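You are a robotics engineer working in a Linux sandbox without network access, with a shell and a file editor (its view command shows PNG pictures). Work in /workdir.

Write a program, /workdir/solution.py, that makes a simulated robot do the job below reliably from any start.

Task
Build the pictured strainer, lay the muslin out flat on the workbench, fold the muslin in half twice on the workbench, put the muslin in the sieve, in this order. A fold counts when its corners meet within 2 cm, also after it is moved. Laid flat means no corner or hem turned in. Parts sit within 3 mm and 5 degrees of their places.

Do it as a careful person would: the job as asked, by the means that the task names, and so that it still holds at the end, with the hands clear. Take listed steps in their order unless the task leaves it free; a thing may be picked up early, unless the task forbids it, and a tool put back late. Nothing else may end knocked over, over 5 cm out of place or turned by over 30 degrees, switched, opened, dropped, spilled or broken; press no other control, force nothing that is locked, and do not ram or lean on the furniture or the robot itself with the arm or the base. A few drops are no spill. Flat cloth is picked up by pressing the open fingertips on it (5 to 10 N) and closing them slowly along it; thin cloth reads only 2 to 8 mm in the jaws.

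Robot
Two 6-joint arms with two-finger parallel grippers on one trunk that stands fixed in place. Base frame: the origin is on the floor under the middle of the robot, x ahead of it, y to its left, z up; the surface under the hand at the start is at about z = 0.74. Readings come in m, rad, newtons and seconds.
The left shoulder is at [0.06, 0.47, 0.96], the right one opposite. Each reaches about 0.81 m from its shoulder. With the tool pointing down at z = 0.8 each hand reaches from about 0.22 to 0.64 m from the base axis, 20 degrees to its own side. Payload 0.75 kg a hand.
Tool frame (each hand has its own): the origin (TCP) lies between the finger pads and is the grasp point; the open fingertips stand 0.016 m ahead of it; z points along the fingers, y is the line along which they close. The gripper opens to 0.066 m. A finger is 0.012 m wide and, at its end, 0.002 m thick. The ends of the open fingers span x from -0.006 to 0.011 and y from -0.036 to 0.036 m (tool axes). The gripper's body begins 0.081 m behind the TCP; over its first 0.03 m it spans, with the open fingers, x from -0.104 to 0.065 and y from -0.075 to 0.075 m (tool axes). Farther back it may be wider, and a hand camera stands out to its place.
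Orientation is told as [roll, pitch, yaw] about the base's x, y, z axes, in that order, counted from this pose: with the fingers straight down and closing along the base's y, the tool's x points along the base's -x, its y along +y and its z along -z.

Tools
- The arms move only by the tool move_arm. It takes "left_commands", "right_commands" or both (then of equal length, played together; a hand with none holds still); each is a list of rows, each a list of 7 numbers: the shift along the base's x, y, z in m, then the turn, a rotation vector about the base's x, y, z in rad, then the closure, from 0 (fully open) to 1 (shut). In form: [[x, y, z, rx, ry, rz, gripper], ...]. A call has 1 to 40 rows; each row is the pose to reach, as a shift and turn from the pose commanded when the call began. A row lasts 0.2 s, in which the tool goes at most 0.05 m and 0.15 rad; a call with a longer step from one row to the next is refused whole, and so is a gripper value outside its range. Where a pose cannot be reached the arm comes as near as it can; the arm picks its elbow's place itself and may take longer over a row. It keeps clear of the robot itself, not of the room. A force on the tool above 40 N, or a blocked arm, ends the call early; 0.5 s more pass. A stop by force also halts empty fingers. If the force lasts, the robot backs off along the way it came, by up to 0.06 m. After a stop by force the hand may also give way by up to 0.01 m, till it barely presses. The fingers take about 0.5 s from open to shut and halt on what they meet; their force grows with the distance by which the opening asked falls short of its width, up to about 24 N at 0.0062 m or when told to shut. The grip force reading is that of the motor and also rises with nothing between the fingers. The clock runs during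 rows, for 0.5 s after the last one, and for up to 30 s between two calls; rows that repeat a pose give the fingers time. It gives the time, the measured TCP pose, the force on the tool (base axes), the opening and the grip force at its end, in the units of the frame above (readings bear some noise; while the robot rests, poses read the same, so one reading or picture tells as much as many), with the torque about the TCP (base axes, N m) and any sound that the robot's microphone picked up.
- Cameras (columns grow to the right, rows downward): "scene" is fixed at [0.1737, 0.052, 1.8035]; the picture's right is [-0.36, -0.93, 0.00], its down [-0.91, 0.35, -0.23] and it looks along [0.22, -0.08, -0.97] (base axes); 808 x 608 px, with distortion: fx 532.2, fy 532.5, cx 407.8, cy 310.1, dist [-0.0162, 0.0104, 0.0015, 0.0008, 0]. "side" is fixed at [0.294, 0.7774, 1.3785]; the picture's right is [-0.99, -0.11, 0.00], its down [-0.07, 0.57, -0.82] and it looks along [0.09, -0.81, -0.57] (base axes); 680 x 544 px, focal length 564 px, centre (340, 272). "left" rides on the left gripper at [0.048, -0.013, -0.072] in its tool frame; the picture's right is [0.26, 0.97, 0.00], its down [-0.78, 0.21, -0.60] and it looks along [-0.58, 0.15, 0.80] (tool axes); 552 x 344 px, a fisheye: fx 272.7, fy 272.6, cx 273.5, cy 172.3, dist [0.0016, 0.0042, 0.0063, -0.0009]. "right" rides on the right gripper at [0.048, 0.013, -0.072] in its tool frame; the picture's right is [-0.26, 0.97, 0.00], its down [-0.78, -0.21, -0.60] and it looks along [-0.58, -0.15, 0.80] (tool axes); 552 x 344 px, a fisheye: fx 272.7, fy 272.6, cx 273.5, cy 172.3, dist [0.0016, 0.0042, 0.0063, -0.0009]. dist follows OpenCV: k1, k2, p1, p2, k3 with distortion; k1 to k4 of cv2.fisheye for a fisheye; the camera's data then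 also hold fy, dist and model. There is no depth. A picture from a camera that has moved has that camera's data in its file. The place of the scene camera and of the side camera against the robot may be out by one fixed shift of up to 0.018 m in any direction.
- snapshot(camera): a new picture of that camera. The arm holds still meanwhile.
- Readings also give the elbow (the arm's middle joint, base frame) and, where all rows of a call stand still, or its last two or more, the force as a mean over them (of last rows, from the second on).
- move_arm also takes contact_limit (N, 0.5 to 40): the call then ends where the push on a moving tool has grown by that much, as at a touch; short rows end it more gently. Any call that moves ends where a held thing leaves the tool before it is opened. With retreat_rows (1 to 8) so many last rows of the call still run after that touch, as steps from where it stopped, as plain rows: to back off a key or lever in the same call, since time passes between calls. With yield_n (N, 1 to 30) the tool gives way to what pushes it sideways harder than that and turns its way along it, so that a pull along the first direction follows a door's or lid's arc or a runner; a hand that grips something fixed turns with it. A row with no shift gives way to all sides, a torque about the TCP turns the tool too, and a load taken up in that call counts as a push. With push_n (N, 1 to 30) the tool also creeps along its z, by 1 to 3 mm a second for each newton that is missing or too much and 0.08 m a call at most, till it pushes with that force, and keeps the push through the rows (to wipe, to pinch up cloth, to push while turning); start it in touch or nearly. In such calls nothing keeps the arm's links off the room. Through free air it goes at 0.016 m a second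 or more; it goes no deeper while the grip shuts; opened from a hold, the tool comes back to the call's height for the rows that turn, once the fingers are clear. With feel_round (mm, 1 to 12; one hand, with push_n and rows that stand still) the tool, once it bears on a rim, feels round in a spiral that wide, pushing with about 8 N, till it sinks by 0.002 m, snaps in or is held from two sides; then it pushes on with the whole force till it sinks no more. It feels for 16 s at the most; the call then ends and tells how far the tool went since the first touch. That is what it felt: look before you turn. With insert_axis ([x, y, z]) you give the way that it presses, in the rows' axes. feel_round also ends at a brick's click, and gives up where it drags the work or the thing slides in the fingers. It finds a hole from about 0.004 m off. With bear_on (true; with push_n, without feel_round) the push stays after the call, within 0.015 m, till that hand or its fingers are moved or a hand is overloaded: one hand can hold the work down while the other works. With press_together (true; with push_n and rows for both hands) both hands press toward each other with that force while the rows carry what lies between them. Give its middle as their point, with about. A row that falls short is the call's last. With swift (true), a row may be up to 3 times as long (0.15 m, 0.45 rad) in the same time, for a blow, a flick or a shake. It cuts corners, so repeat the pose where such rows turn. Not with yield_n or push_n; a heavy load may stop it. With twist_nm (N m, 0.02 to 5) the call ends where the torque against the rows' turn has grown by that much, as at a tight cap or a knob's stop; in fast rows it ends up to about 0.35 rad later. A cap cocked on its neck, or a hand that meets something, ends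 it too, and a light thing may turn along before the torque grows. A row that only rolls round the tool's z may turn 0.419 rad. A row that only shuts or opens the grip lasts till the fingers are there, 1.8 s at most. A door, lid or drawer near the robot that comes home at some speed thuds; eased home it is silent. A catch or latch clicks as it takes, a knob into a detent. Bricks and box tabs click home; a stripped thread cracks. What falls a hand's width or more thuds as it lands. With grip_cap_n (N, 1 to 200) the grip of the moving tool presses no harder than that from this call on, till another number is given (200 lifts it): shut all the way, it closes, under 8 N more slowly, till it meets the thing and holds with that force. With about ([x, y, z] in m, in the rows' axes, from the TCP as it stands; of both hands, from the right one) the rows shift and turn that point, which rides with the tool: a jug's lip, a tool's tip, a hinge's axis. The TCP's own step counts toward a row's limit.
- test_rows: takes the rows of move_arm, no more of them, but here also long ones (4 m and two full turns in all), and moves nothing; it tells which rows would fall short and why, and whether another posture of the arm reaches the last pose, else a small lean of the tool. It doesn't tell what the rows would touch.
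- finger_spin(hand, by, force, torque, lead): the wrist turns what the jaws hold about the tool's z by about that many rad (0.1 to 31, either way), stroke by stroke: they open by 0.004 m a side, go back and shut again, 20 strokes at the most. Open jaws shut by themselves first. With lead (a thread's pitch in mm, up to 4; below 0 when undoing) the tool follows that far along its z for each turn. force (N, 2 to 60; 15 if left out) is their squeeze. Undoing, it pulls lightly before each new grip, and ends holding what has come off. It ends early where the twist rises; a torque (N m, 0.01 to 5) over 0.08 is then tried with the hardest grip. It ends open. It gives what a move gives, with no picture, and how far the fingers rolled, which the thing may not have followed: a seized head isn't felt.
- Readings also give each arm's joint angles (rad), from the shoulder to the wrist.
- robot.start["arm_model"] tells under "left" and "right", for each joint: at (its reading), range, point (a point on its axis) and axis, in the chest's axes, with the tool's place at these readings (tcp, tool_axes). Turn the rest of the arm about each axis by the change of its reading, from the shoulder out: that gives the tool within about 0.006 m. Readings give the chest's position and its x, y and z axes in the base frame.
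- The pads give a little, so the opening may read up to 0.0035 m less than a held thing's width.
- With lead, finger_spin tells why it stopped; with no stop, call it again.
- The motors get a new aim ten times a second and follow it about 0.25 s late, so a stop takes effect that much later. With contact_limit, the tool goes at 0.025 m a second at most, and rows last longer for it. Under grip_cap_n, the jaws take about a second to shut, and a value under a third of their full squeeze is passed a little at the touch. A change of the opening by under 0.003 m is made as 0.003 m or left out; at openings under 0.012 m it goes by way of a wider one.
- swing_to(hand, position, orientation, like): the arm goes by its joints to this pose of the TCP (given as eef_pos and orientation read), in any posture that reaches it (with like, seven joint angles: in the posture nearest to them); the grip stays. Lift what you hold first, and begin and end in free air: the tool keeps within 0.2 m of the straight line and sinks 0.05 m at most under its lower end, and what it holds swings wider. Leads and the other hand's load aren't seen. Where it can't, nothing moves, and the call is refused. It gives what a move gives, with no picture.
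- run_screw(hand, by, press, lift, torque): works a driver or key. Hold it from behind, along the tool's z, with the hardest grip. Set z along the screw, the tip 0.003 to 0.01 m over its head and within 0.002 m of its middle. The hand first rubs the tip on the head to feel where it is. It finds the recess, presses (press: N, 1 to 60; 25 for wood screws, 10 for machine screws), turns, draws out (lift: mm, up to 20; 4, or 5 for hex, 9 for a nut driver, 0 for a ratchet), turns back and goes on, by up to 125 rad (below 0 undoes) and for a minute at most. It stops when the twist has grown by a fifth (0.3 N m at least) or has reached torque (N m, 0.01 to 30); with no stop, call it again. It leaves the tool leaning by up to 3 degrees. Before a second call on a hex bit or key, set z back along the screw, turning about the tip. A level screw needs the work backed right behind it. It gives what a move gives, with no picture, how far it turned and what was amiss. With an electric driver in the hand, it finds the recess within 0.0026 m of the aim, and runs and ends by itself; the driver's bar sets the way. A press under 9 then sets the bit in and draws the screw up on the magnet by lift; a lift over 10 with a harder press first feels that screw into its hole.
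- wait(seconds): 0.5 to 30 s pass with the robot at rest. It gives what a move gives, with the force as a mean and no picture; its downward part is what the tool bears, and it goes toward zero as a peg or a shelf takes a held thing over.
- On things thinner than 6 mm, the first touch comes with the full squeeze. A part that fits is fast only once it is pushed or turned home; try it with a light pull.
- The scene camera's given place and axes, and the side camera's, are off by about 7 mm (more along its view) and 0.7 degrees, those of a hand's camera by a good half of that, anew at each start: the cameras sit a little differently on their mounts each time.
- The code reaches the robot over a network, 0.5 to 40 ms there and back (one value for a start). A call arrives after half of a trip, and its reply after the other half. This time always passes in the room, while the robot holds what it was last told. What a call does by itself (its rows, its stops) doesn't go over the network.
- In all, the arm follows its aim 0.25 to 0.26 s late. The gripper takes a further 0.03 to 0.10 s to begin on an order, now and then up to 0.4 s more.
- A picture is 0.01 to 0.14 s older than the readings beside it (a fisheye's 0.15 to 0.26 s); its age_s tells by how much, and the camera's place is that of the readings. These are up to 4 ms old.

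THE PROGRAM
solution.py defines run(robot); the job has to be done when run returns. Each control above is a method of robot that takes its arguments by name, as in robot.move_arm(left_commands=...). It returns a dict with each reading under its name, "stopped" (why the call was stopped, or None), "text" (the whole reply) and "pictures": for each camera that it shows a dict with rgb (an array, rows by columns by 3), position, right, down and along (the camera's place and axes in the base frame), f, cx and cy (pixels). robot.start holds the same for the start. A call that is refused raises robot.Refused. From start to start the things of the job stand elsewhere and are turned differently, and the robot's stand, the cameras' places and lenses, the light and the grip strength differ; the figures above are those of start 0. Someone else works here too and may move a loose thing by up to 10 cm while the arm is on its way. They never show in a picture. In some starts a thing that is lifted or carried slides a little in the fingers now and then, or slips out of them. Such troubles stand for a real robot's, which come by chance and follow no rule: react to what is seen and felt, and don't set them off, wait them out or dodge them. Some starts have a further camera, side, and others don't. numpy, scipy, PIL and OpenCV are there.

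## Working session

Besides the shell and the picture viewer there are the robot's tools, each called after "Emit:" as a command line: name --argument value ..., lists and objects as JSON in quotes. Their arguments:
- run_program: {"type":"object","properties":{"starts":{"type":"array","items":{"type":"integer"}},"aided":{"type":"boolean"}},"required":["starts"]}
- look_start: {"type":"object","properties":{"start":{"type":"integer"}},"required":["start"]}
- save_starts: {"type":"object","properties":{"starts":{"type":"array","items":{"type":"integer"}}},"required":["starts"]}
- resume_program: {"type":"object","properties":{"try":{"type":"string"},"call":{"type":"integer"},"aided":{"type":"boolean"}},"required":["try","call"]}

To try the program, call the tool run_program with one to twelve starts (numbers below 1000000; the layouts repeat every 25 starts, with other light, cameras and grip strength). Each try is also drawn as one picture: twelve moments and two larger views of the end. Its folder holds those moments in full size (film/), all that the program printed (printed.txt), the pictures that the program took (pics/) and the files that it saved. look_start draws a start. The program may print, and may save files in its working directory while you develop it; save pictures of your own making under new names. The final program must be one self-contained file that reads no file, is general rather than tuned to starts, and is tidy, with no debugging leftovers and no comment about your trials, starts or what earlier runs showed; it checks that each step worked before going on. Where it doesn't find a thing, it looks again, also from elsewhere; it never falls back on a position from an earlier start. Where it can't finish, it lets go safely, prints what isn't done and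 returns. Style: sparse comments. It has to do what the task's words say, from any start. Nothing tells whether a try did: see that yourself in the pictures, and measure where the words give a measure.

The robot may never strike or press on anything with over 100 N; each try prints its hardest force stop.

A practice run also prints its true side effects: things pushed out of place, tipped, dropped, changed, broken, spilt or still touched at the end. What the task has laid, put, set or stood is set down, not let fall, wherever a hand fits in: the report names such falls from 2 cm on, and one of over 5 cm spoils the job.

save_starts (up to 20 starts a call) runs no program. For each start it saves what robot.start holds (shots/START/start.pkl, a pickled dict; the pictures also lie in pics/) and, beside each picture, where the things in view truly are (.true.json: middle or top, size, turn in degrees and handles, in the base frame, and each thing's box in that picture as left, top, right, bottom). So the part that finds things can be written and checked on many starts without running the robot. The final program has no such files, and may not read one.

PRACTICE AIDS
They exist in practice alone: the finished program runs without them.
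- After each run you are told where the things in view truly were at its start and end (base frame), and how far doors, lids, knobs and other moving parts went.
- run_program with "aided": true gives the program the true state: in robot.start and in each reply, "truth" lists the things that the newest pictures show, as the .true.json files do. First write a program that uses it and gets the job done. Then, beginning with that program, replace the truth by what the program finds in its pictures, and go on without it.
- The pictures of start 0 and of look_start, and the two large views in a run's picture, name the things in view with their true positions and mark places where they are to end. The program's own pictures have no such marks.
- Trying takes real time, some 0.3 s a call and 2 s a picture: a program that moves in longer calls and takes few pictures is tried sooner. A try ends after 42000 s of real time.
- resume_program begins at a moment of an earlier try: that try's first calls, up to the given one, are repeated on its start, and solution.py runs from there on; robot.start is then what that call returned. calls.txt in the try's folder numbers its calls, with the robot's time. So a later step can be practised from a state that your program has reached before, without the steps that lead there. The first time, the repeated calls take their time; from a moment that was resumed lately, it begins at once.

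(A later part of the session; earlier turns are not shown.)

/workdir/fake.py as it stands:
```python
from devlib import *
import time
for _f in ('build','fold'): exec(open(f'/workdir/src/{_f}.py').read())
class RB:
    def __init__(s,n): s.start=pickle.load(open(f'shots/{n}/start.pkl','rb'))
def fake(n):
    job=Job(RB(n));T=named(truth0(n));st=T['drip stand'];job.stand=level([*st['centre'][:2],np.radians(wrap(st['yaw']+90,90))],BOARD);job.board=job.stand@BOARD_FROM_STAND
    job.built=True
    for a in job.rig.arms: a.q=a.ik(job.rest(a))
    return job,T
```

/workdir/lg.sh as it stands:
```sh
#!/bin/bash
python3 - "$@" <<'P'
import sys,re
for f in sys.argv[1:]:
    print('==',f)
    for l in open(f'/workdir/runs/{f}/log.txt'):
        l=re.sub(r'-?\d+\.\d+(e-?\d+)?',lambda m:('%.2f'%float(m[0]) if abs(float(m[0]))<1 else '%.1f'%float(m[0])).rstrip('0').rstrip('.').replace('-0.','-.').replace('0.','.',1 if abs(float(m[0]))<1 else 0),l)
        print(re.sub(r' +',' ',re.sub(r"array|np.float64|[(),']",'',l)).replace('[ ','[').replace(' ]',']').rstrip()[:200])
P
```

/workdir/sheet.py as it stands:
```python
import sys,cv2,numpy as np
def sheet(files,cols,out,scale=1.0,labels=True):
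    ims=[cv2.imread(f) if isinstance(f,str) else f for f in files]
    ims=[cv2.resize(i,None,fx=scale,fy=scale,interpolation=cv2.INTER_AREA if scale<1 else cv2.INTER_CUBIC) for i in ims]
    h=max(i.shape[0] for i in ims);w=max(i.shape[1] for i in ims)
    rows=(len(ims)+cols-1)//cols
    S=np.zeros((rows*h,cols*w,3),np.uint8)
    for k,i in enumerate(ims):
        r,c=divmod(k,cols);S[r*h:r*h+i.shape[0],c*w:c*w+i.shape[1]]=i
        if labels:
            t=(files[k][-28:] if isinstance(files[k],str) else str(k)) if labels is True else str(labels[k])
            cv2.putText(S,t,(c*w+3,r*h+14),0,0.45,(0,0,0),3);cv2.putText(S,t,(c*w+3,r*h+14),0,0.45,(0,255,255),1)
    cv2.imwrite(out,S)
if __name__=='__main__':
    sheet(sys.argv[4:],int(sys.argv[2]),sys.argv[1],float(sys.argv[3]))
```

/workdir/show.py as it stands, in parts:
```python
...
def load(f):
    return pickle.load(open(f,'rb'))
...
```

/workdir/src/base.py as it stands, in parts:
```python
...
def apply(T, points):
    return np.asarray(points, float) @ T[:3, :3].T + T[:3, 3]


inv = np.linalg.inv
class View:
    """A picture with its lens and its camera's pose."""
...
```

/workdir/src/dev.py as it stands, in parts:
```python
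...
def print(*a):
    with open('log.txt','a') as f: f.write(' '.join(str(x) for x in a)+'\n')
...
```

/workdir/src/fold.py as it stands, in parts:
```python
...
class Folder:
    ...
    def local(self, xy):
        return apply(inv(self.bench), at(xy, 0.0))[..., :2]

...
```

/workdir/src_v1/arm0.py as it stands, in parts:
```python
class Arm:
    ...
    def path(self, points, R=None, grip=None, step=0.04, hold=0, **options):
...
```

```bash
cd /workdir; ./lg.sh 025_start{0,2,10,11} | cut -c1-170; for s in 1 3 4 7; do echo "-- $s"; cat runs/025_start$s/log.txt; tail -5 runs/025_start$s/build.txt | cut -c1-220; done; echo -- 2; tail -6 runs/025_start2/build.txt | cut -c1-200
```

```text
== 025_start0
built 212
home [-204 -154] follow 0
state 215 open .26 # 66
 pinch r w1.4 tip[11 122] e-69 # 68
state 230 open .37 # 69
 STOP 239.6 pinch<take<spread<flatten<cl in row 6 left hand: the held thing left th
 STOP 240.9 pinch<take<spread<flatten<cl in row 2 right hand: the held thing left t
 pinch l w1.8 tip[24 190] e-131 r w2.2 tip[29 134] e15 # 73
 hang 251 drag 40 z [76 95 288 318] l w1.8 h305 r w2.2 h295
state 268 open .76 area .8 sides [269 218 271 224] lack [9 10 1 21] true [17 41 -2 23] z [44 2 1 17] False # 76
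 STOP 276.7 pinch<take<spread<flatten<cl in row 5 right hand: the held thing left t
 pinch l w2.2 tip[33 171] e17 r w2.2 tip[18 179] e4 # 80
 hang 286 drag 40 z [98 138 287 294] l w2.2 h303 r w2.2 h295
 STOP 288.5 lead<draw<lay<spread<flatten in row 3 left hand: the force on the tool
state 303 open .79 area .82 sides [268 221 275 231] lack [10 3 5 17] true [15 38 1 19] z [38 2 1 16] False # 83
 pinch l w2.5 tip[44 166] e15 r w1.8 tip[16 182] e-122 # 87
 hang 324 drag 0 z [30 34 282 302] l w2.5 h266 r w1.4 h270
 half n 195 seen [0 -26 231 -10] true [21 14 231 -9] # 91
FOLD1 340 [10 31 35] [18 -10 1] [211 -7 16] [233 12 1] gaps [33 54 194 206 217 227] # 92
FAIL a place is out of reach np.float32.02 [0 0 0 .02] [cloth fold take pinch grasps stances]
== 025_start2
built 223
home [-216 -238] follow 0
state 225 open .22 # 81
 STOP 233.8 pinch<take<spread<flatten<cl in row 6 left hand: the held thing left th
 pinch l w1.6 tip[13 85] e0 r w1.6 tip[3 122] e73 # 85
 hang 247 drag 70 z [39 73 293 315] l w1.6 h311 r w1.6 h295
state 261 open .9 area .92 sides [245 260 277 266] lack [0 10 6 13] true [-7 19 4 15] z [7 1 1 10] False # 88
 pinch l w1.6 tip[18 213] e-3 r w1.6 tip[15 227] e3 # 92
 hang 282 drag 70 z [32 48 277 291] l w1.6 h291 r w1.6 h291
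state 292 open .96 area .98 sides [269 272 272 269] lack [8 28 1 11] true [0 26 0 14] z [2 1 1 11] False # 95
 STOP 299.8 pinch<take<spread<flatten<cl in row 6 right hand: the force on the tool
 pinch l w1.6 tip[25 216] e0 r w1.9 tip[10 212] e11 # 99
 hang 309 drag 70 z [57 63 295 301] l w1.6 h309 r w1.9 h297
state 321 open .97 area .99 sides [275 267 270 271] lack [1 27 1 10] true [-4 24 -1 13] z [3 1 1 11] False # 102
 SHORT 327 pinch<take<fold<cloth<_run_c right row 1: joint 2 at its end 1 i
 SHORT 327.8 pinch<take<fold<cloth<_run_c right row 1: joint 2 at its end 1 i
 SHORT 328.5 pinch<take<fold<cloth<_run_c right row 1: joint 2 at its end 1 i
 SHORT 329.8 pinch<take<fold<cloth<_run_c right row 1: joint 2 at its end 1 i
 SHORT 331 pinch<take<fold<cloth<_run_c right row 1: joint 2 at its end 1 i
 SHORT 332.3 pinch<take<fold<cloth<_run_c right row 1: joint 2 at its end 1 i
 STOP 333.4 pinch<take<fold<cloth<_run_c in row 2 left hand: the held thing left th
 SHORT 333.4 pinch<take<fold<cloth<_run_c right row 1: joint 2 at its end 1 i
 SHORT 334.7 pinch<take<fold<cloth<_run_c right row 1: joint 2 at its end 1 i
 SHORT 335.5 pinch<take<fold<cloth<_run_c right row 1: joint 2 at its end 1 i
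 pinch l w1.9 tip[16 216] e-87 r w1.9 tip[7 232] e-74 # 106
 hang 341 drag 0 z [8 38 261 296] l w1.9 h286 r w1.9 h260
 half n 298 seen [6 -14 277 -11] true [20 -22 275 17] # 110
FOLD1 354 [5 2 9] [21 31 7] [275 -13 1] [276 -2 9] gaps [14 33 257 258 271 271] # 111
 STOP 361.7 pinch<take<fold<cloth<_run_c in row 6 right hand: the force on the tool
 STOP 363.4 pinch<take<fold<cloth<_run_c in row 2 right hand: the held thing left t
 pinch l w2.2 tip[24 28] e-4 r w1.1 tip[96 112] e12 # 115
 hang 370 drag 0 z [39 46 284 305] l w2.2 h285 r w1.1 h278
 half n 200 seen [-20 -8 109 -7] true [-25 7 10 -13] # 119
FOLD2 384 [-23 -12 3] [-1 28 5] [6 10 22] [13 33 10] gaps [15 25 26 41 46 58] # 120
 SHORT 389.3 pinch<take<carry<cloth<_run_ left row 2: joint 2 at its end 1 i
 SHORT 390 pinch<take<carry<cloth<_run_ left row 1: joint 2 at its end 1 i
 SHORT 390.8 pinch<take<carry<cloth<_run_ left row 1: joint 2 at its end 1 i
 SHORT 391.5 pinch<take<carry<cloth<_run_ left row 1: joint 2 at its end 1 i
 SHORT 392.3 pinch<take<carry<cloth<_run_ left row 1: joint 2 at its end 1 i
 SHORT 393 pinch<take<carry<cloth<_run_ left row 1: joint 2 at its end 1 i
 SHORT 394.3 pinch<take<carry<cloth<_run_ left row 1: joint 2 at its end 1 i
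 SHORT 395.5 pinch<take<carry<cloth<_run_ left row 1: joint 2 at its end 1 i
 SHORT 396.9 pinch<take<carry<cloth<_run_ left row 1: joint 2 at its end 1 i
 STOP 398.3 pinch<take<carry<cloth<_run_ in row 2 left hand: the held thing left th
 SHORT 398.3 pinch<take<carry<cloth<_run_ left row 1: joint 2 at its end 1 i
 SHORT 399.6 pinch<take<carry<cloth<_run_ left row 1: joint 2 at its end 1 i
 SHORT 400.3 pinch<take<carry<cloth<_run_ left row 1: joint 2 at its end 1 i
 pinch l w2.2 tip[105 117] e179 # 122
carry left [1. -.1]
 hang 407 drag 0 z [116 133 156 167] l w2.2 h256
END 416 [229 292 20] [239 269 19] [246 298 18] [275 295 19] gaps [18 25 29 30 44 46] # 125
== 025_start10
built 213
home [-196 -182] follow 0
state 216 open .27 # 75
FAIL a place is out of reach np.float32.02 [0 0 0 .05] [cloth flatten spread take pinch grasps stances]
== 025_start11
built 196
home [-212 -186] follow 1
state 199 open .23 # 65
 STOP 206.6 pinch<take<spread<flatten<cl in row 10 right hand: the force on the too
 pinch l w1.4 tip[5 106] e-13 r w0 tip[35 80] e79 # 69
 STOP 215.3 pinch<take<spread<flatten<cl in row 9 right hand: the force on the tool
 pinch r w0 tip[34 84] e85 # 71
 STOP 223.8 pinch<take<spread<flatten<cl in row 10 right hand: the force on the too
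 pinch r w0 tip[40 89] e85 # 73
state 234 open .24 # 74
 pinch l w1.8 tip[15 103] e-19 r w1.7 tip[7 114] e56 # 78
 hang 252 drag 70 z [23 39 279 288] l w1.6 h290 r w1.7 h286
state 262 open .87 area .94 sides [339 312 278 392] lack [81 -4 30 1] true [80 17 28 137] z [4 0 1 1] False # 81
 pinch l w7.2 tip[13 200] e-12 r w2.8 tip[15 216] e2 # 85
 hang 277 drag 70 z [45 55 293 293] l w1.4 h292 r w2.8 h294
state 288 open .88 area .96 sides [244 273 269 280] lack [4 4 7 24] true [3 29 5 36] z [4 0 1 1] False # 88
 SHORT 293.9 pinch<take<fold<cloth<_run_c right row 1: joint 2 at its end 1 i
 SHORT 294.6 pinch<take<fold<cloth<_run_c right row 1: joint 2 at its end 1 i
 SHORT 295.4 pinch<take<fold<cloth<_run_c right row 1: joint 2 at its end 1 i
 SHORT 298.4 pinch<take<fold<cloth<_run_c left row 1: the arm would meet the
 SHORT 299.2 pinch<take<fold<cloth<_run_c left row 1: the arm would meet the
 pinch l w0 tip[9 199] e-87 r w1.6 tip[12 233] e-92 # 92
 SHORT 300.8 release<take<fold<cloth<_run left row 5: the arm would meet the
 SHORT 302.1 visit<pinch<take<fold<cloth< left row 1: the arm would meet the
 SHORT 302.8 visit<pinch<take<fold<cloth< left row 1: the arm would meet the
 SHORT 303.5 visit<pinch<take<fold<cloth< left row 1: the arm would meet the
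 SHORT 304.3 visit<pinch<take<fold<cloth< left row 1: the arm would meet the
 SHORT 309.1 pinch<take<fold<cloth<_run_c left row 1: the arm would meet the
 SHORT 309.9 pinch<take<fold<cloth<_run_c left row 1: the arm would meet the
 pinch l w0 tip[6 195] e-87 # 94
 SHORT 311.1 release<take<fold<cloth<_run left row 1: the arm would meet the
 SHORT 312.5 release<take<fold<cloth<_run left row 4: the arm would meet the
 SHORT 313.8 visit<pinch<take<fold<cloth< left row 1: the arm would meet the
 SHORT 314.5 visit<pinch<take<fold<cloth< left row 1: the arm would meet the
 SHORT 315.2 visit<pinch<take<fold<cloth< left row 1: the arm would meet the
 SHORT 315.9 visit<pinch<take<fold<cloth< left row 1: the arm would meet the
 SHORT 317.2 pinch<take<fold<cloth<_run_c left row 1: the arm would meet the
 SHORT 318 pinch<take<fold<cloth<_run_c left row 1: the arm would meet the
 SHORT 318.7 pinch<take<fold<cloth<_run_c left row 1: the arm would meet the
 SHORT 322.4 pinch<take<fold<cloth<_run_c left row 1: the arm would meet the
 pinch l w0 tip[13 189] e-87 # 96
 SHORT 323.7 release<take<fold<cloth<_run left row 1: the arm would meet the
 SHORT 324.5 release<take<fold<cloth<_run left row 1: the arm would meet the
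 SHORT 325.2 release<take<fold<cloth<_run left row 1: the arm would meet the
 SHORT 326 release<take<fold<cloth<_run left row 1: the arm would meet the
 SHORT 326.7 release<take<fold<cloth<_run left row 1: the arm would meet the
 SHORT 328 release<put_down<cloth<_run_ right row 1: the arm would meet the
 SHORT 328.7 release<put_down<cloth<_run_ right row 1: the arm would meet the
 SHORT 329.4 release<put_down<cloth<_run_ right row 1: the arm would meet the
FOLD1 336 [10 -54 1] [22 -248 0] [254 -81 1] [257 -308 1] gaps [194 227 244 245 286 355] # 97
-- 1
FAIL leg
corner (1, -1) right 0.58 53.8 0.4322053155677726 -0.6000000000000001 -2.220446049250313e-16
  leg seen 0.69 [ 3.4227  2.3935 -3.1224]
  leg seen 0.81 [ 0.1714 -2.2964 -1.233 ]
  lost 0.8283582089552238 0.18867924528301888
-- 3
FAIL leg
  probe [ 2.5007  1.7119 21.5613]
  hover 24 0.96 0.62 off [-3.2212 -3.5615 33.7781] held [36.1144  0.8558 36.4175] tilt [2.5257 2.1294] ('TRUE', array([-2.5, -2.5, 35.5]), 3)
  hover 25 0.96 0.58 off [ 3.7383  0.5119 32.6043] held [36.1444  0.8404 36.3612] tilt [0.0469 0.0372] ('TRUE', array([-0.5, -1.5, 33.5]), 0)
  hover 26 0.94 0.4 off [-1.5235 -0.5165 31.7962] held [36.1297  0.8251 36.4132] tilt [-0.0046 -0.0239] ('TRUE', array([-4.5, -2.5, 32.5]), 0)
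  lost 0.9370629370629371 0.2857142857142857
-- 4
FAIL leg
  leg seen 0.85 [ 1.5651  1.1495 -1.7077]
  leg seen 0.94 [ 1.68    0.856  -0.0706]
  hover 46 0.88 0.79 off [ 1.4379 -2.4128 41.1608] held [ 1.6479  0.7548 50.6509] tilt [-2.8323  1.6828] ('TRUE', array([-2.1, -0.7, 39.5]), 3)
  hover 47 0.87 0.79 off [-1.1693 -1.7312 29.2474] held [ 1.5024  0.8975 50.6185] tilt [0.0191 0.0415] ('TRUE', array([-2.1, -0.7, 28.5]), 1)
  lost 0.921875 0.3191489361702128
-- 7
FAIL leg
  hover 32 0.94 0.46 off [-1.72   -0.9454 32.4884] held [37.9261 -0.1364 41.0762] tilt [-0.0747 -0.1467] ('TRUE', array([-3.6, -2.5, 32.5]), 0)
  hover 33 0.95 0.42 off [-0.1008  4.9956 29.2965] held [37.8928 -0.1491 41.0979] tilt [0.1362 0.2187] ('TRUE', array([-1.6, -1.6, 29.5]), 1)
  hover 34 0.93 0.42 off [ 1.7864 -4.5272 30.9605] held [37.881  -0.1355 41.1042] tilt [-0.1791 -0.0949] ('TRUE', array([-1.7, -5.6, 31.5]), 0)
  probe [ 3.4958  1.049  21.2101]
  lost 0.8828125 0.125
-- 2
  watch 67 [129, 66, 10, 0, 164, 34] off [-3.349  -9.7091 26.8651] [-2.1939 -1.9173  0.1774] ('TRUE', array([ 27.7, 254.8,  24. ]), 0, 0.0, [0.748, 0.796])
  watch 70 [133, 63, 21, 0, 166, 33] off [-5.509  -9.5178 25.2344] [-1.8716 -0.5214  0.3026] ('TRUE', array([ 27.7, 254.8,  24. ]), 0, 0.0, [0.748, 0.796])
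  watch 73 [128, 63, 11, 0, 158, 34] off [-4.3172 -7.077  25.0097] [-2.0194 -1.1276  1.2552] ('TRUE', array([ 27.7, 254.8,  24. ]), 0, 0.0, [0.748, 0.796])
  watch 76 [143, 49, 20, 0, 156, 35] off [ 6.3257 -0.1445  2.1563] [2.084  0.457  2.5668] ('TRUE', array([ 27.7, 254.8,  24. ]), 0, 0.0, [0.748, 0.796])
  watch 79 [137, 47, 13, 0, 180, 35] off [ 9.977  -6.0474 -1.1292] [-1.8021  0.0332 -0.47  ] ('TRUE', array([ 27.7, 254.8,  24. ]), 0, 0.0, [0.748, 0.796])
  end ('TRUE', array([ 27.7, 254.8,  24. ]), 0, 0.0, [0.748, 0.796]) [(array([-0.7, -1.1, -0.5]), 0), (array([ 1. ,  0.3, -0.5]), 0), (array([-2.1,  0.7, -0.5]), 0), (array([-0.3,  2. , -0.5]), 0)]
```

```bash
cd /workdir && cat raw.py | head -20; python3 - <<'P'
import pickle,glob,cv2,sys
sys.path.insert(0,'/workdir')
from sheet import sheet
ims=[];lab=[]
for r,ks in (('025_start1',[-1]),('025_start3',[-4,-1]),('025_start4',[-3,-1]),('025_start7',[-3,-1]),('025_start0',[21]),('025_start10',[21])):
    fs=sorted(glob.glob(f'/workdir/runs/{r}/snap*.pkl'))
    for k in ks:
        cam,tag,pic,T=pickle.load(open(fs[k],'rb'));ims.append(pic['rgb'][...,::-1].copy());lab.append(r[4:]+' '+fs[k][-7:-4]+' '+tag)
sheet(ims,3,'/workdir/v/a.png',1.0,lab)
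P
```

```text
import sys
from devlib import *
# raw.py cols scale run k k k ... [run k ...]
cols=int(sys.argv[1]);sc=float(sys.argv[2]);ims=[];lab=[]
for a in sys.argv[3:]:
    if '_' in a: run=a;continue
    v=vw(run,int(a));im=v.rgb[...,::-1].copy();m=muslin(v.truth)
    if v.cam in('left','right'): im=im[::-1,::-1].copy()
    elif m:
        u=v.project(np.array(m['centre']));x,y=int(np.clip(u[0]-138,0,v.w-276)),int(np.clip(u[1]-86,0,v.h-172))
        if v.cam=='side': x,y=int(np.clip(u[0]-184,0,v.w-368)),int(np.clip(u[1]-115,0,v.h-230));im=cv2.resize(im[y:y+230,x:x+368],(552,344),interpolation=cv2.INTER_CUBIC)
        else: im=cv2.resize(im[y:y+172,x:x+276],(552,344),interpolation=cv2.INTER_CUBIC)
    else: im=cv2.resize(im,(552,344))
    ims.append(im);lab.append(f'{run[4:]} {a} {v.cam} {v.tag}')
sheet(ims,cols,'/workdir/v/a.png',sc,lab)
```

View /workdir/v/a.png

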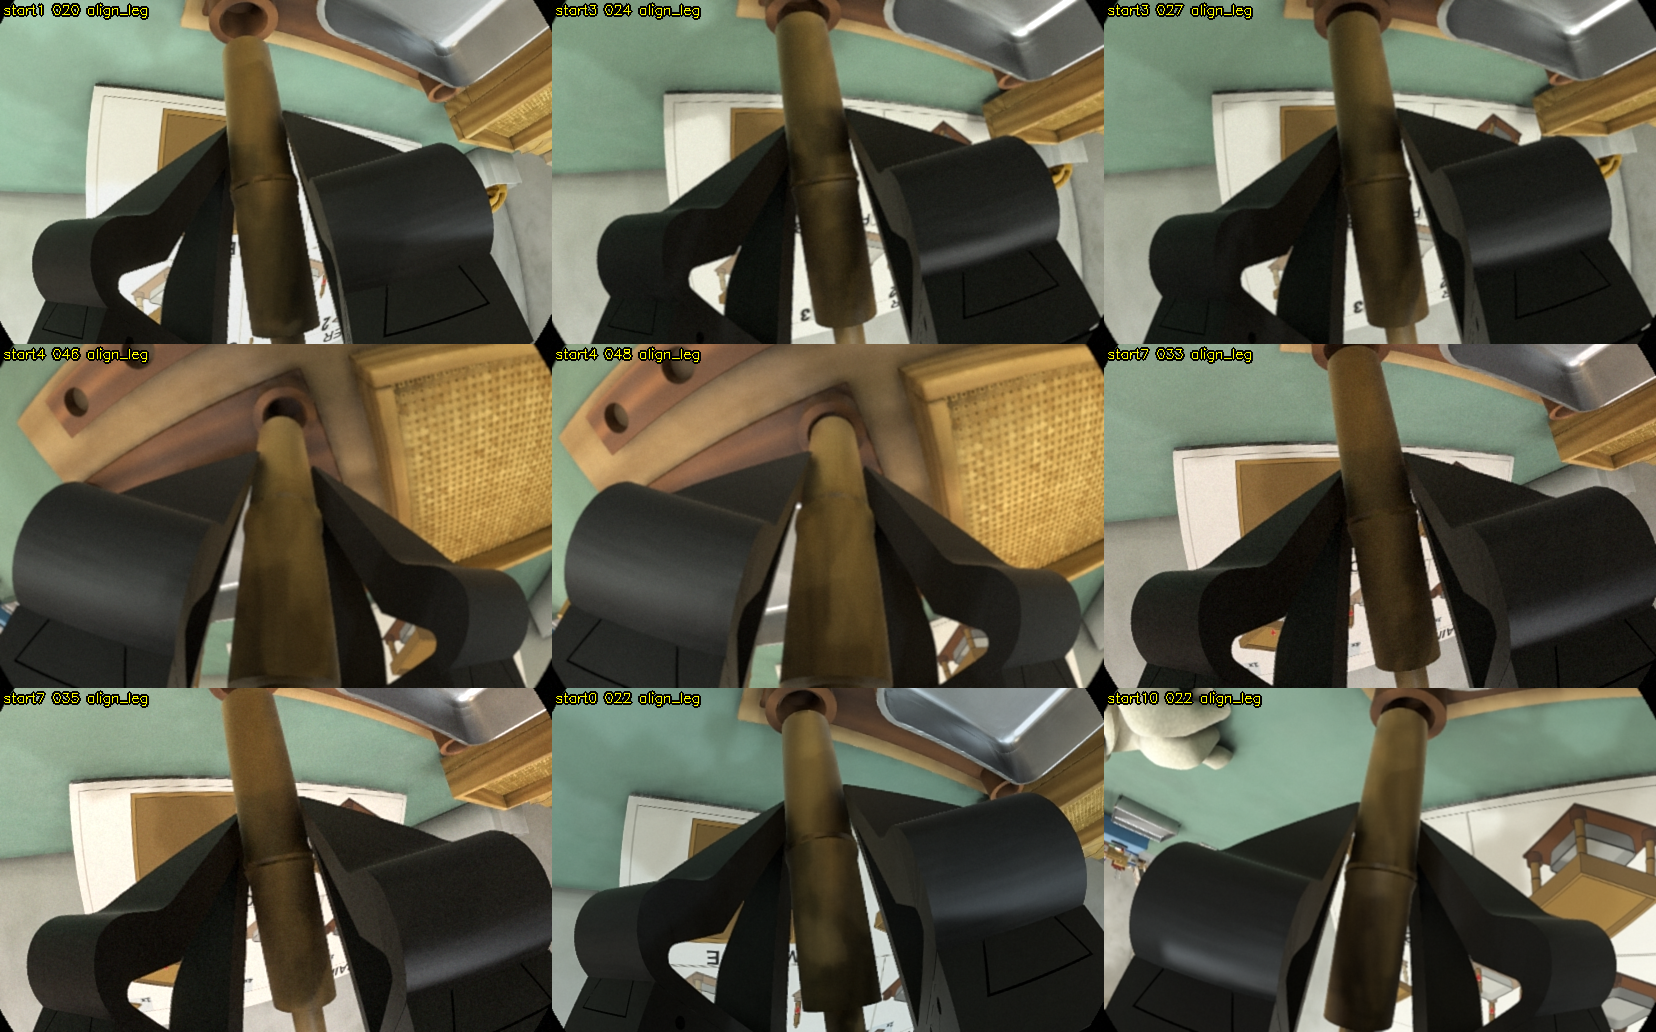

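```bash
cd /workdir && python3 - <<'P'
import pickle,glob
last=None
for f in sorted(glob.glob('runs/025_start2/snap*.pkl')):
    cam,tag,pic,T=pickle.load(open(f,'rb'))
    s=[(t['centre'],t['yaw']) for t in T if t['name']=='sieve' and 'centre' in t]
    if s and s[0]!=last: print(f[-7:-4],cam,tag,s[0]);last=s[0]
P
grep -A4 "^sieve" runs/025_start2/build.txt | cut -c1-160; grep -h "^corner" runs/025_start{0,1,2,3,4,7,10,11}/build.txt | cut -d' ' -f2-5 | tr '\n' ';'; python3 show.py 6 300 scene:state,scene:hang,scene:half,scene:fold,scene:end,scene:flat runs/025_start0 runs/025_start2 runs/025_start11
```

```text
001 scene calibrate ([0.557, 0.467, 0.772], -93.0)
055 left sieve ([0.586, 0.486, 0.785], -93.0)
056 right watch ([0.586, 0.481, 0.772], -93.0)
sieve 0.7138888888888889 left 0.04731568921852071 [0.    0.102 0.045] 0 177.6
  seen 0.875 [2.5143 2.1757 0.7422] [-0.2499 -0.1191  0.2097]
  seen 0.38666666666666666 [-1.313  -0.2783 -0.5444] [-0.0523 -0.0236 -0.314 ]
  width 0.0
  watch 58 [97, 82, 16, 0, 174, 37] off [ 0.5001  5.813  49.042 ] [-2.0603 -0.9646 -1.0102] ('TRUE', array([ 27.7, 254.8,  24. ]), 0, 0.0, [0.748, 0.796])
(1, -1) right 0.5;(1, 1) left 0.26;(-1, -1) right 0.18;(-1, 1) left 0.1;(1, -1) right 0.58;(1, -1) left 0.58;(1, 1) left 0.26;(-1, -1) left 0.1;(-1, 1) left 0.1;(1, -1) right 0.74;(1, -1) left 0.66;(1, 1) left 0.18;(-1, -1) left 0.1;(-1, 1) left 0.1;(1, -1) right 0.66;(1, -1) left 0.66;(1, 1) left 0.18;(-1, -1) left 0.1;(-1, 1) left 0.1;(1, -1) left 0.5;(1, 1) left 0.1;(-1, -1) left 0.1;(-1, 1) left 0.1;
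```

View /workdir/v/a.png

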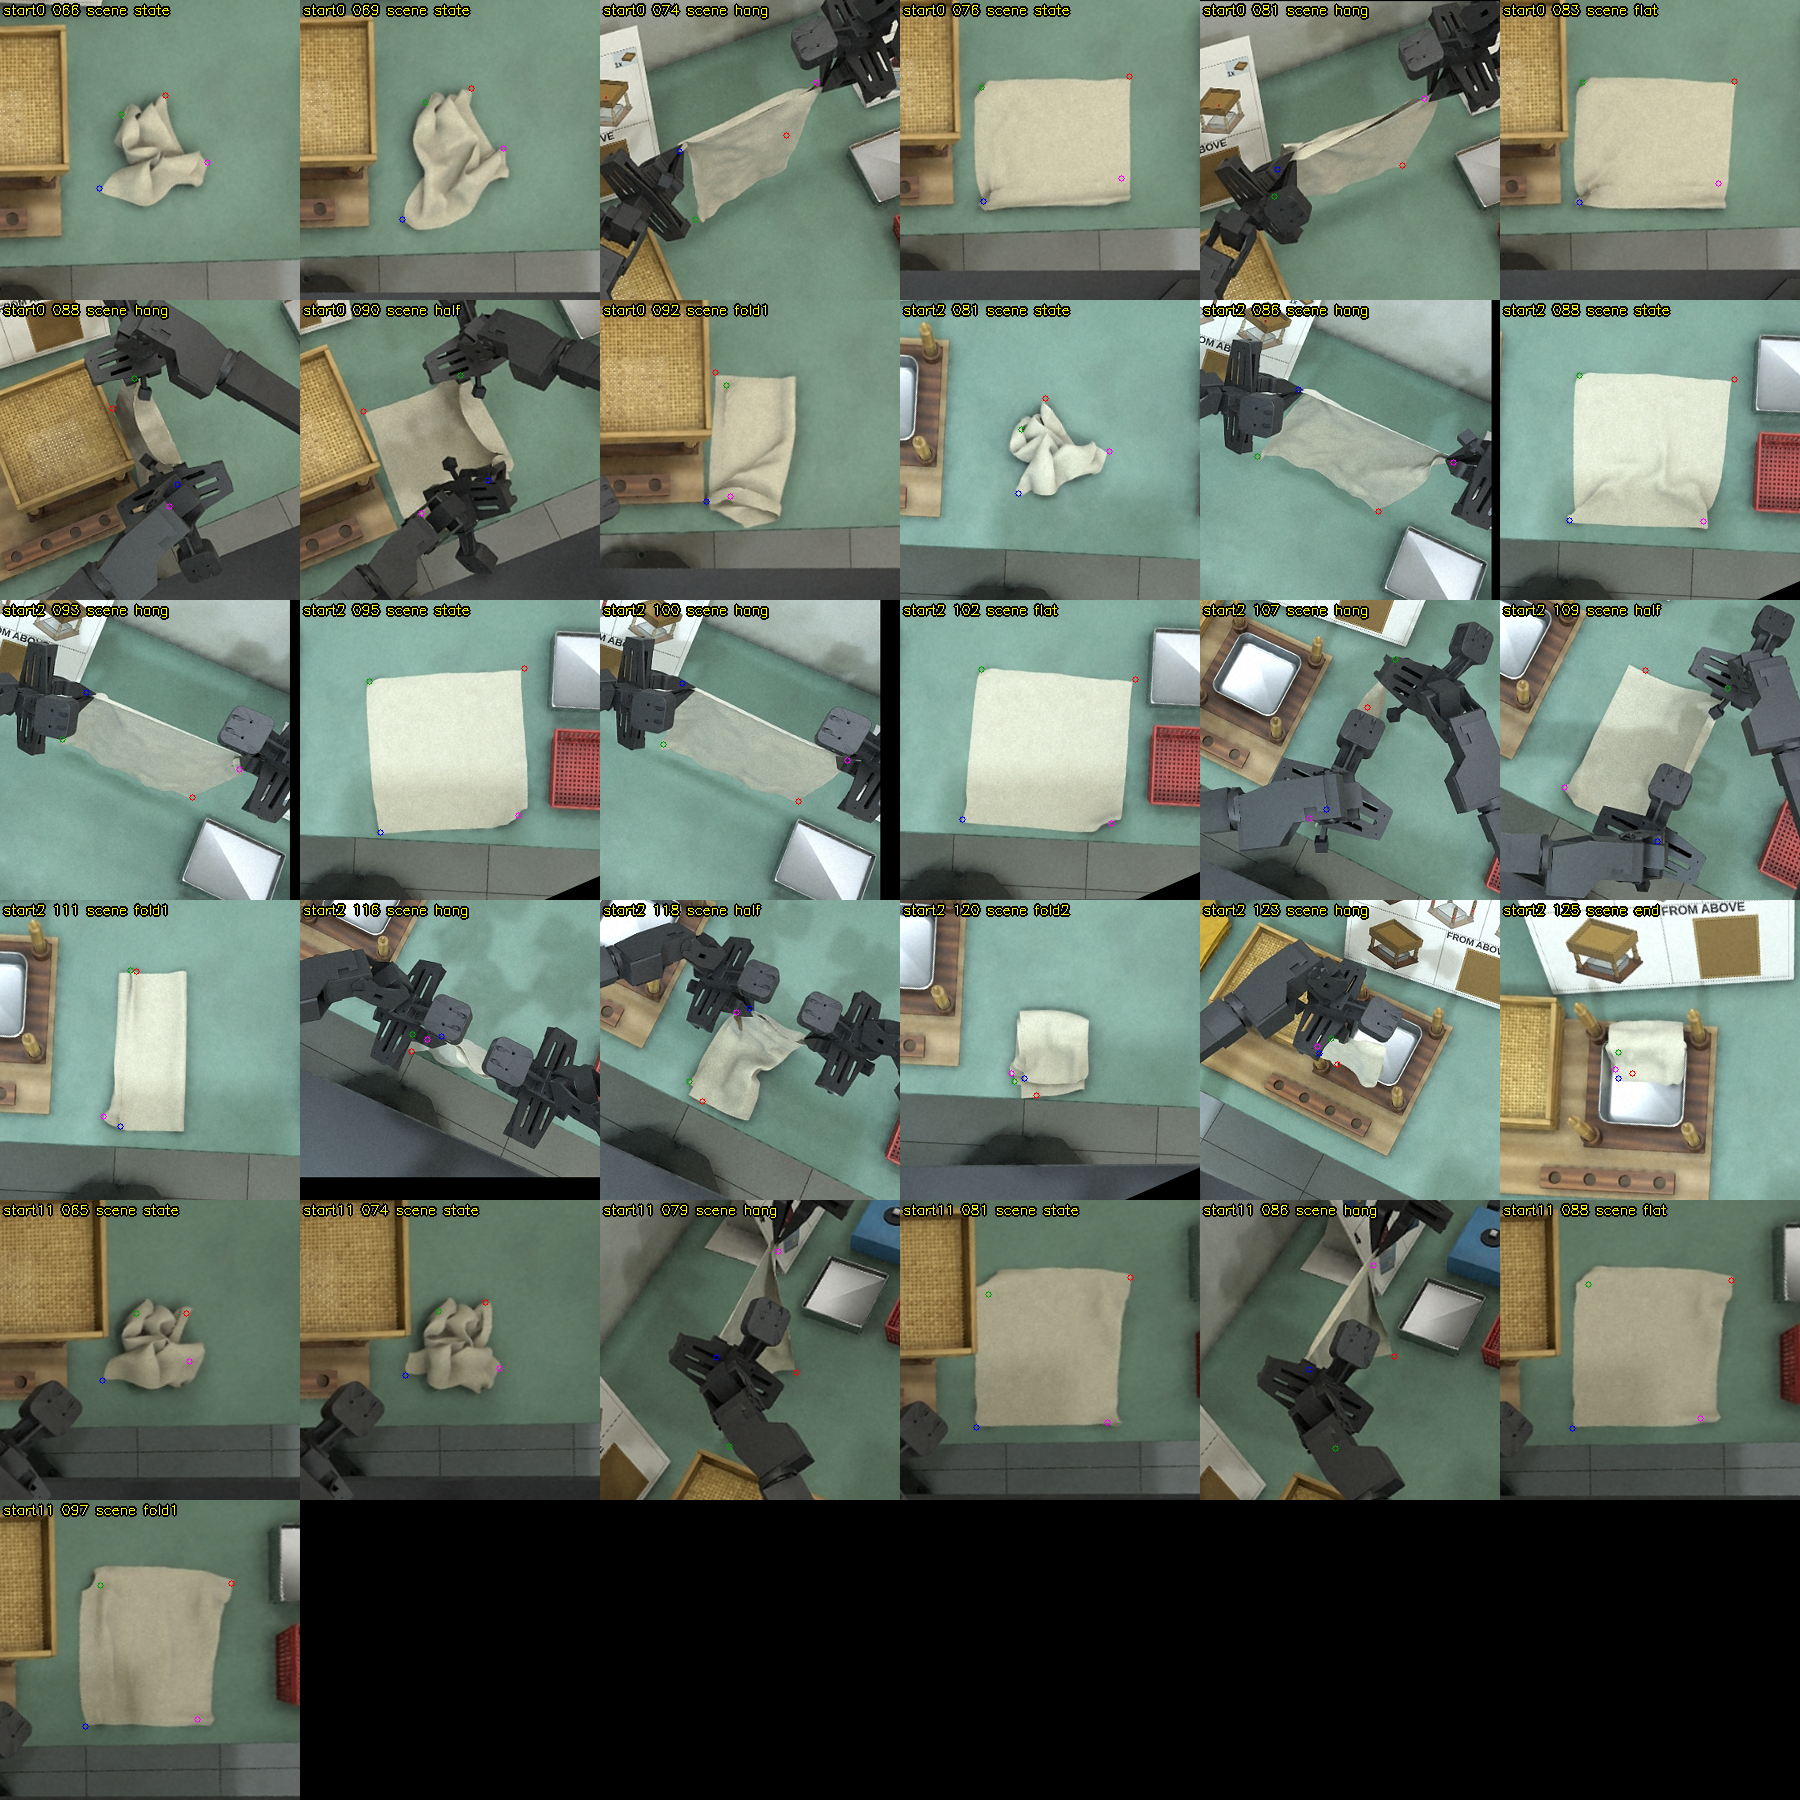

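```bash
cd /workdir
cat > t28.py <<'P'
from fake import *
for n in range(25):
    job,T=fake(n);f=Folder(job);v=View(job.rig.robot.start['pictures']['scene']);e=apply(inv(f.bench),v.eye)
    top=np.array([.107,-.107,.159]);g=e+(top-e)*(-.008-e[2])/(top[2]-e[2])
    print(n,'eye',e.round(2),'shadow w',round(g[1],3),'home',f.local(f.home).round(3),end=' | ' if n%2==0 else '\n')
print()
for r,k in (('025_start2',103),('025_start2',104),('025_start2',121),('025_start11',89),('025_start11',91)):
    cam,tag,pic,T=pickle.load(open(f'runs/{r}/snap{k:03d}.pkl','rb'));st=pic['state']
    print(r,k,cam,tag,*[(a[0],s['q'].round(2),s['errors'][1].round(3),s['pose'][:3,3].round(3)) for a,s in st.items()])
P
python3 t28.py; grep -c . runs/025_start11/printed.txt; grep -h "would meet" runs/023_start0/log.txt | cut -c1-50 | head -2; python3 - <<'P'
import pickle,re,collections
out=pickle.load(open('/workdir/runs/023_start0/probe.pkl','rb'))
print(collections.Counter(re.sub(r'[\d.]+','#',o[2])[:150] for o in out).most_common(5))
P
```

```text
0 eye [-0.3   0.03  1.06] shadow w -0.132 home [-0.2   -0.154] | 1 eye [-0.07 -0.12  1.43] shadow w -0.105 home [-0.216 -0.142]
2 eye [-0.29 -0.22  1.03] shadow w -0.085 home [-0.216 -0.238] | 3 eye [ 0.21 -0.15  1.03] shadow w -0.098 home [-0.216 -0.142]
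4 eye [-0.17 -0.25  1.03] shadow w -0.08 home [-0.196 -0.182] | 5 eye [-0.26  0.19  1.02] shadow w -0.165 home [-0.196 -0.182]
6 eye [-0.54 -0.03  1.35] shadow w -0.118 home [-0.216 -0.142] | 7 eye [-0.35 -0.1   1.04] shadow w -0.108 home [-0.208 -0.146]
8 eye [-0.22 -0.27  1.03] shadow w -0.076 home [-0.212 -0.158] | 9 eye [-0.5  -0.08  1.35] shadow w -0.111 home [-0.212 -0.142]
10 eye [-0.08 -0.77  0.68] shadow w 0.105 home [-0.196 -0.182] | 11 eye [-0.2   0.32  1.01] shadow w -0.192 home [-0.208 -0.186]
12 eye [-0.48 -0.07  1.4 ] shadow w -0.112 home [-0.216 -0.142] | 13 eye [-0.21 -0.26  1.03] shadow w -0.078 home [-0.196 -0.182]
14 eye [-0.25  0.2   1.05] shadow w -0.165 home [-0.212 -0.198] | 15 eye [-0.45 -0.03  1.04] shadow w -0.122 home [-0.216 -0.142]
16 eye [-0.46  0.21  1.37] shadow w -0.151 home [-0.216 -0.202] | 17 eye [0.03 0.03 1.05] shadow w -0.132 home [-0.196 -0.182]
18 eye [-0.4  -0.04  1.38] shadow w -0.116 home [-0.196 -0.182] | 19 eye [-0.59 -0.11  1.33] shadow w -0.106 home [-0.196 -0.17 ]
20 eye [-0.31 -0.31  1.02] shadow w -0.067 home [-0.196 -0.182] | 21 eye [-0.21  0.32  1.02] shadow w -0.19 home [-0.196 -0.182]
22 eye [ 0.13 -0.03  1.06] shadow w -0.121 home [-0.216 -0.158] | 23 eye [-0.35 -0.15  1.03] shadow w -0.1 home [-0.204 -0.186]
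24 eye [-0.4  -0.09  1.03] shadow w -0.11 home [-0.196 -0.182] | 
025_start2 103 left above ('l', array([-1.13,  0.84,  1.18,  0.12,  1.06, -1.13]), np.float64(-0.002), array([ 0.312, -0.008,  0.786])) ('r', array([ 0.78,  1.05,  0.77, -0.25,  0.98,  0.7 ]), np.float64(-0.0), array([ 0.547, -0.041,  0.796]))
025_start2 104 right above ('l', array([-1.13,  0.84,  1.18,  0.12,  1.06, -1.13]), np.float64(-0.002), array([ 0.312, -0.008,  0.786])) ('r', array([ 0.78,  1.05,  0.77, -0.25,  0.98,  0.7 ]), np.float64(-0.0), array([ 0.547, -0.041,  0.796]))
025_start2 121 left above ('l', array([-0.88,  1.05,  0.78, -0.21,  1.08,  0.89]), np.float64(-0.002), array([ 0.434, -0.027,  0.789])) ('r', array([ 0.4 , -0.24,  2.03,  0.01,  1.14,  0.02]), np.float64(-0.0), array([ 0.355, -0.341,  1.006]))
025_start11 89 left above ('l', array([-1.17,  0.91,  1.04,  0.15,  1.18, -1.22]), np.float64(-0.001), array([ 0.306, -0.031,  0.785])) ('r', array([ 0.83,  1.07,  0.77, -0.38,  1.07,  0.97]), np.float64(-0.017), array([ 0.537, -0.054,  0.791]))
025_start11 91 left pinched ('l', array([-1.16,  0.99,  0.98,  0.14,  1.1 , -1.22]), np.float64(-0.001), array([ 0.313, -0.05 ,  0.759])) ('r', array([ 0.82,  1.13,  0.75, -0.42,  1.08,  0.95]), np.float64(-0.017), array([ 0.54 , -0.066,  0.76 ]))
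0
[('every row is in reach', 247), ('left hand would fall short: row # (row #: the arm would meet the other arm; short by # m and # rad; another posture of the arm reaches the last pose)\n', 8), ('left hand would fall short: row # (row #: the arm would meet the other arm; short by # m and # rad; another posture of the arm reaches the last pose)', 3), ('right hand would fall short: row # (row #: the arm would meet the other arm; short by # m and # rad; another posture of the arm reaches the last pose)', 2)]
```

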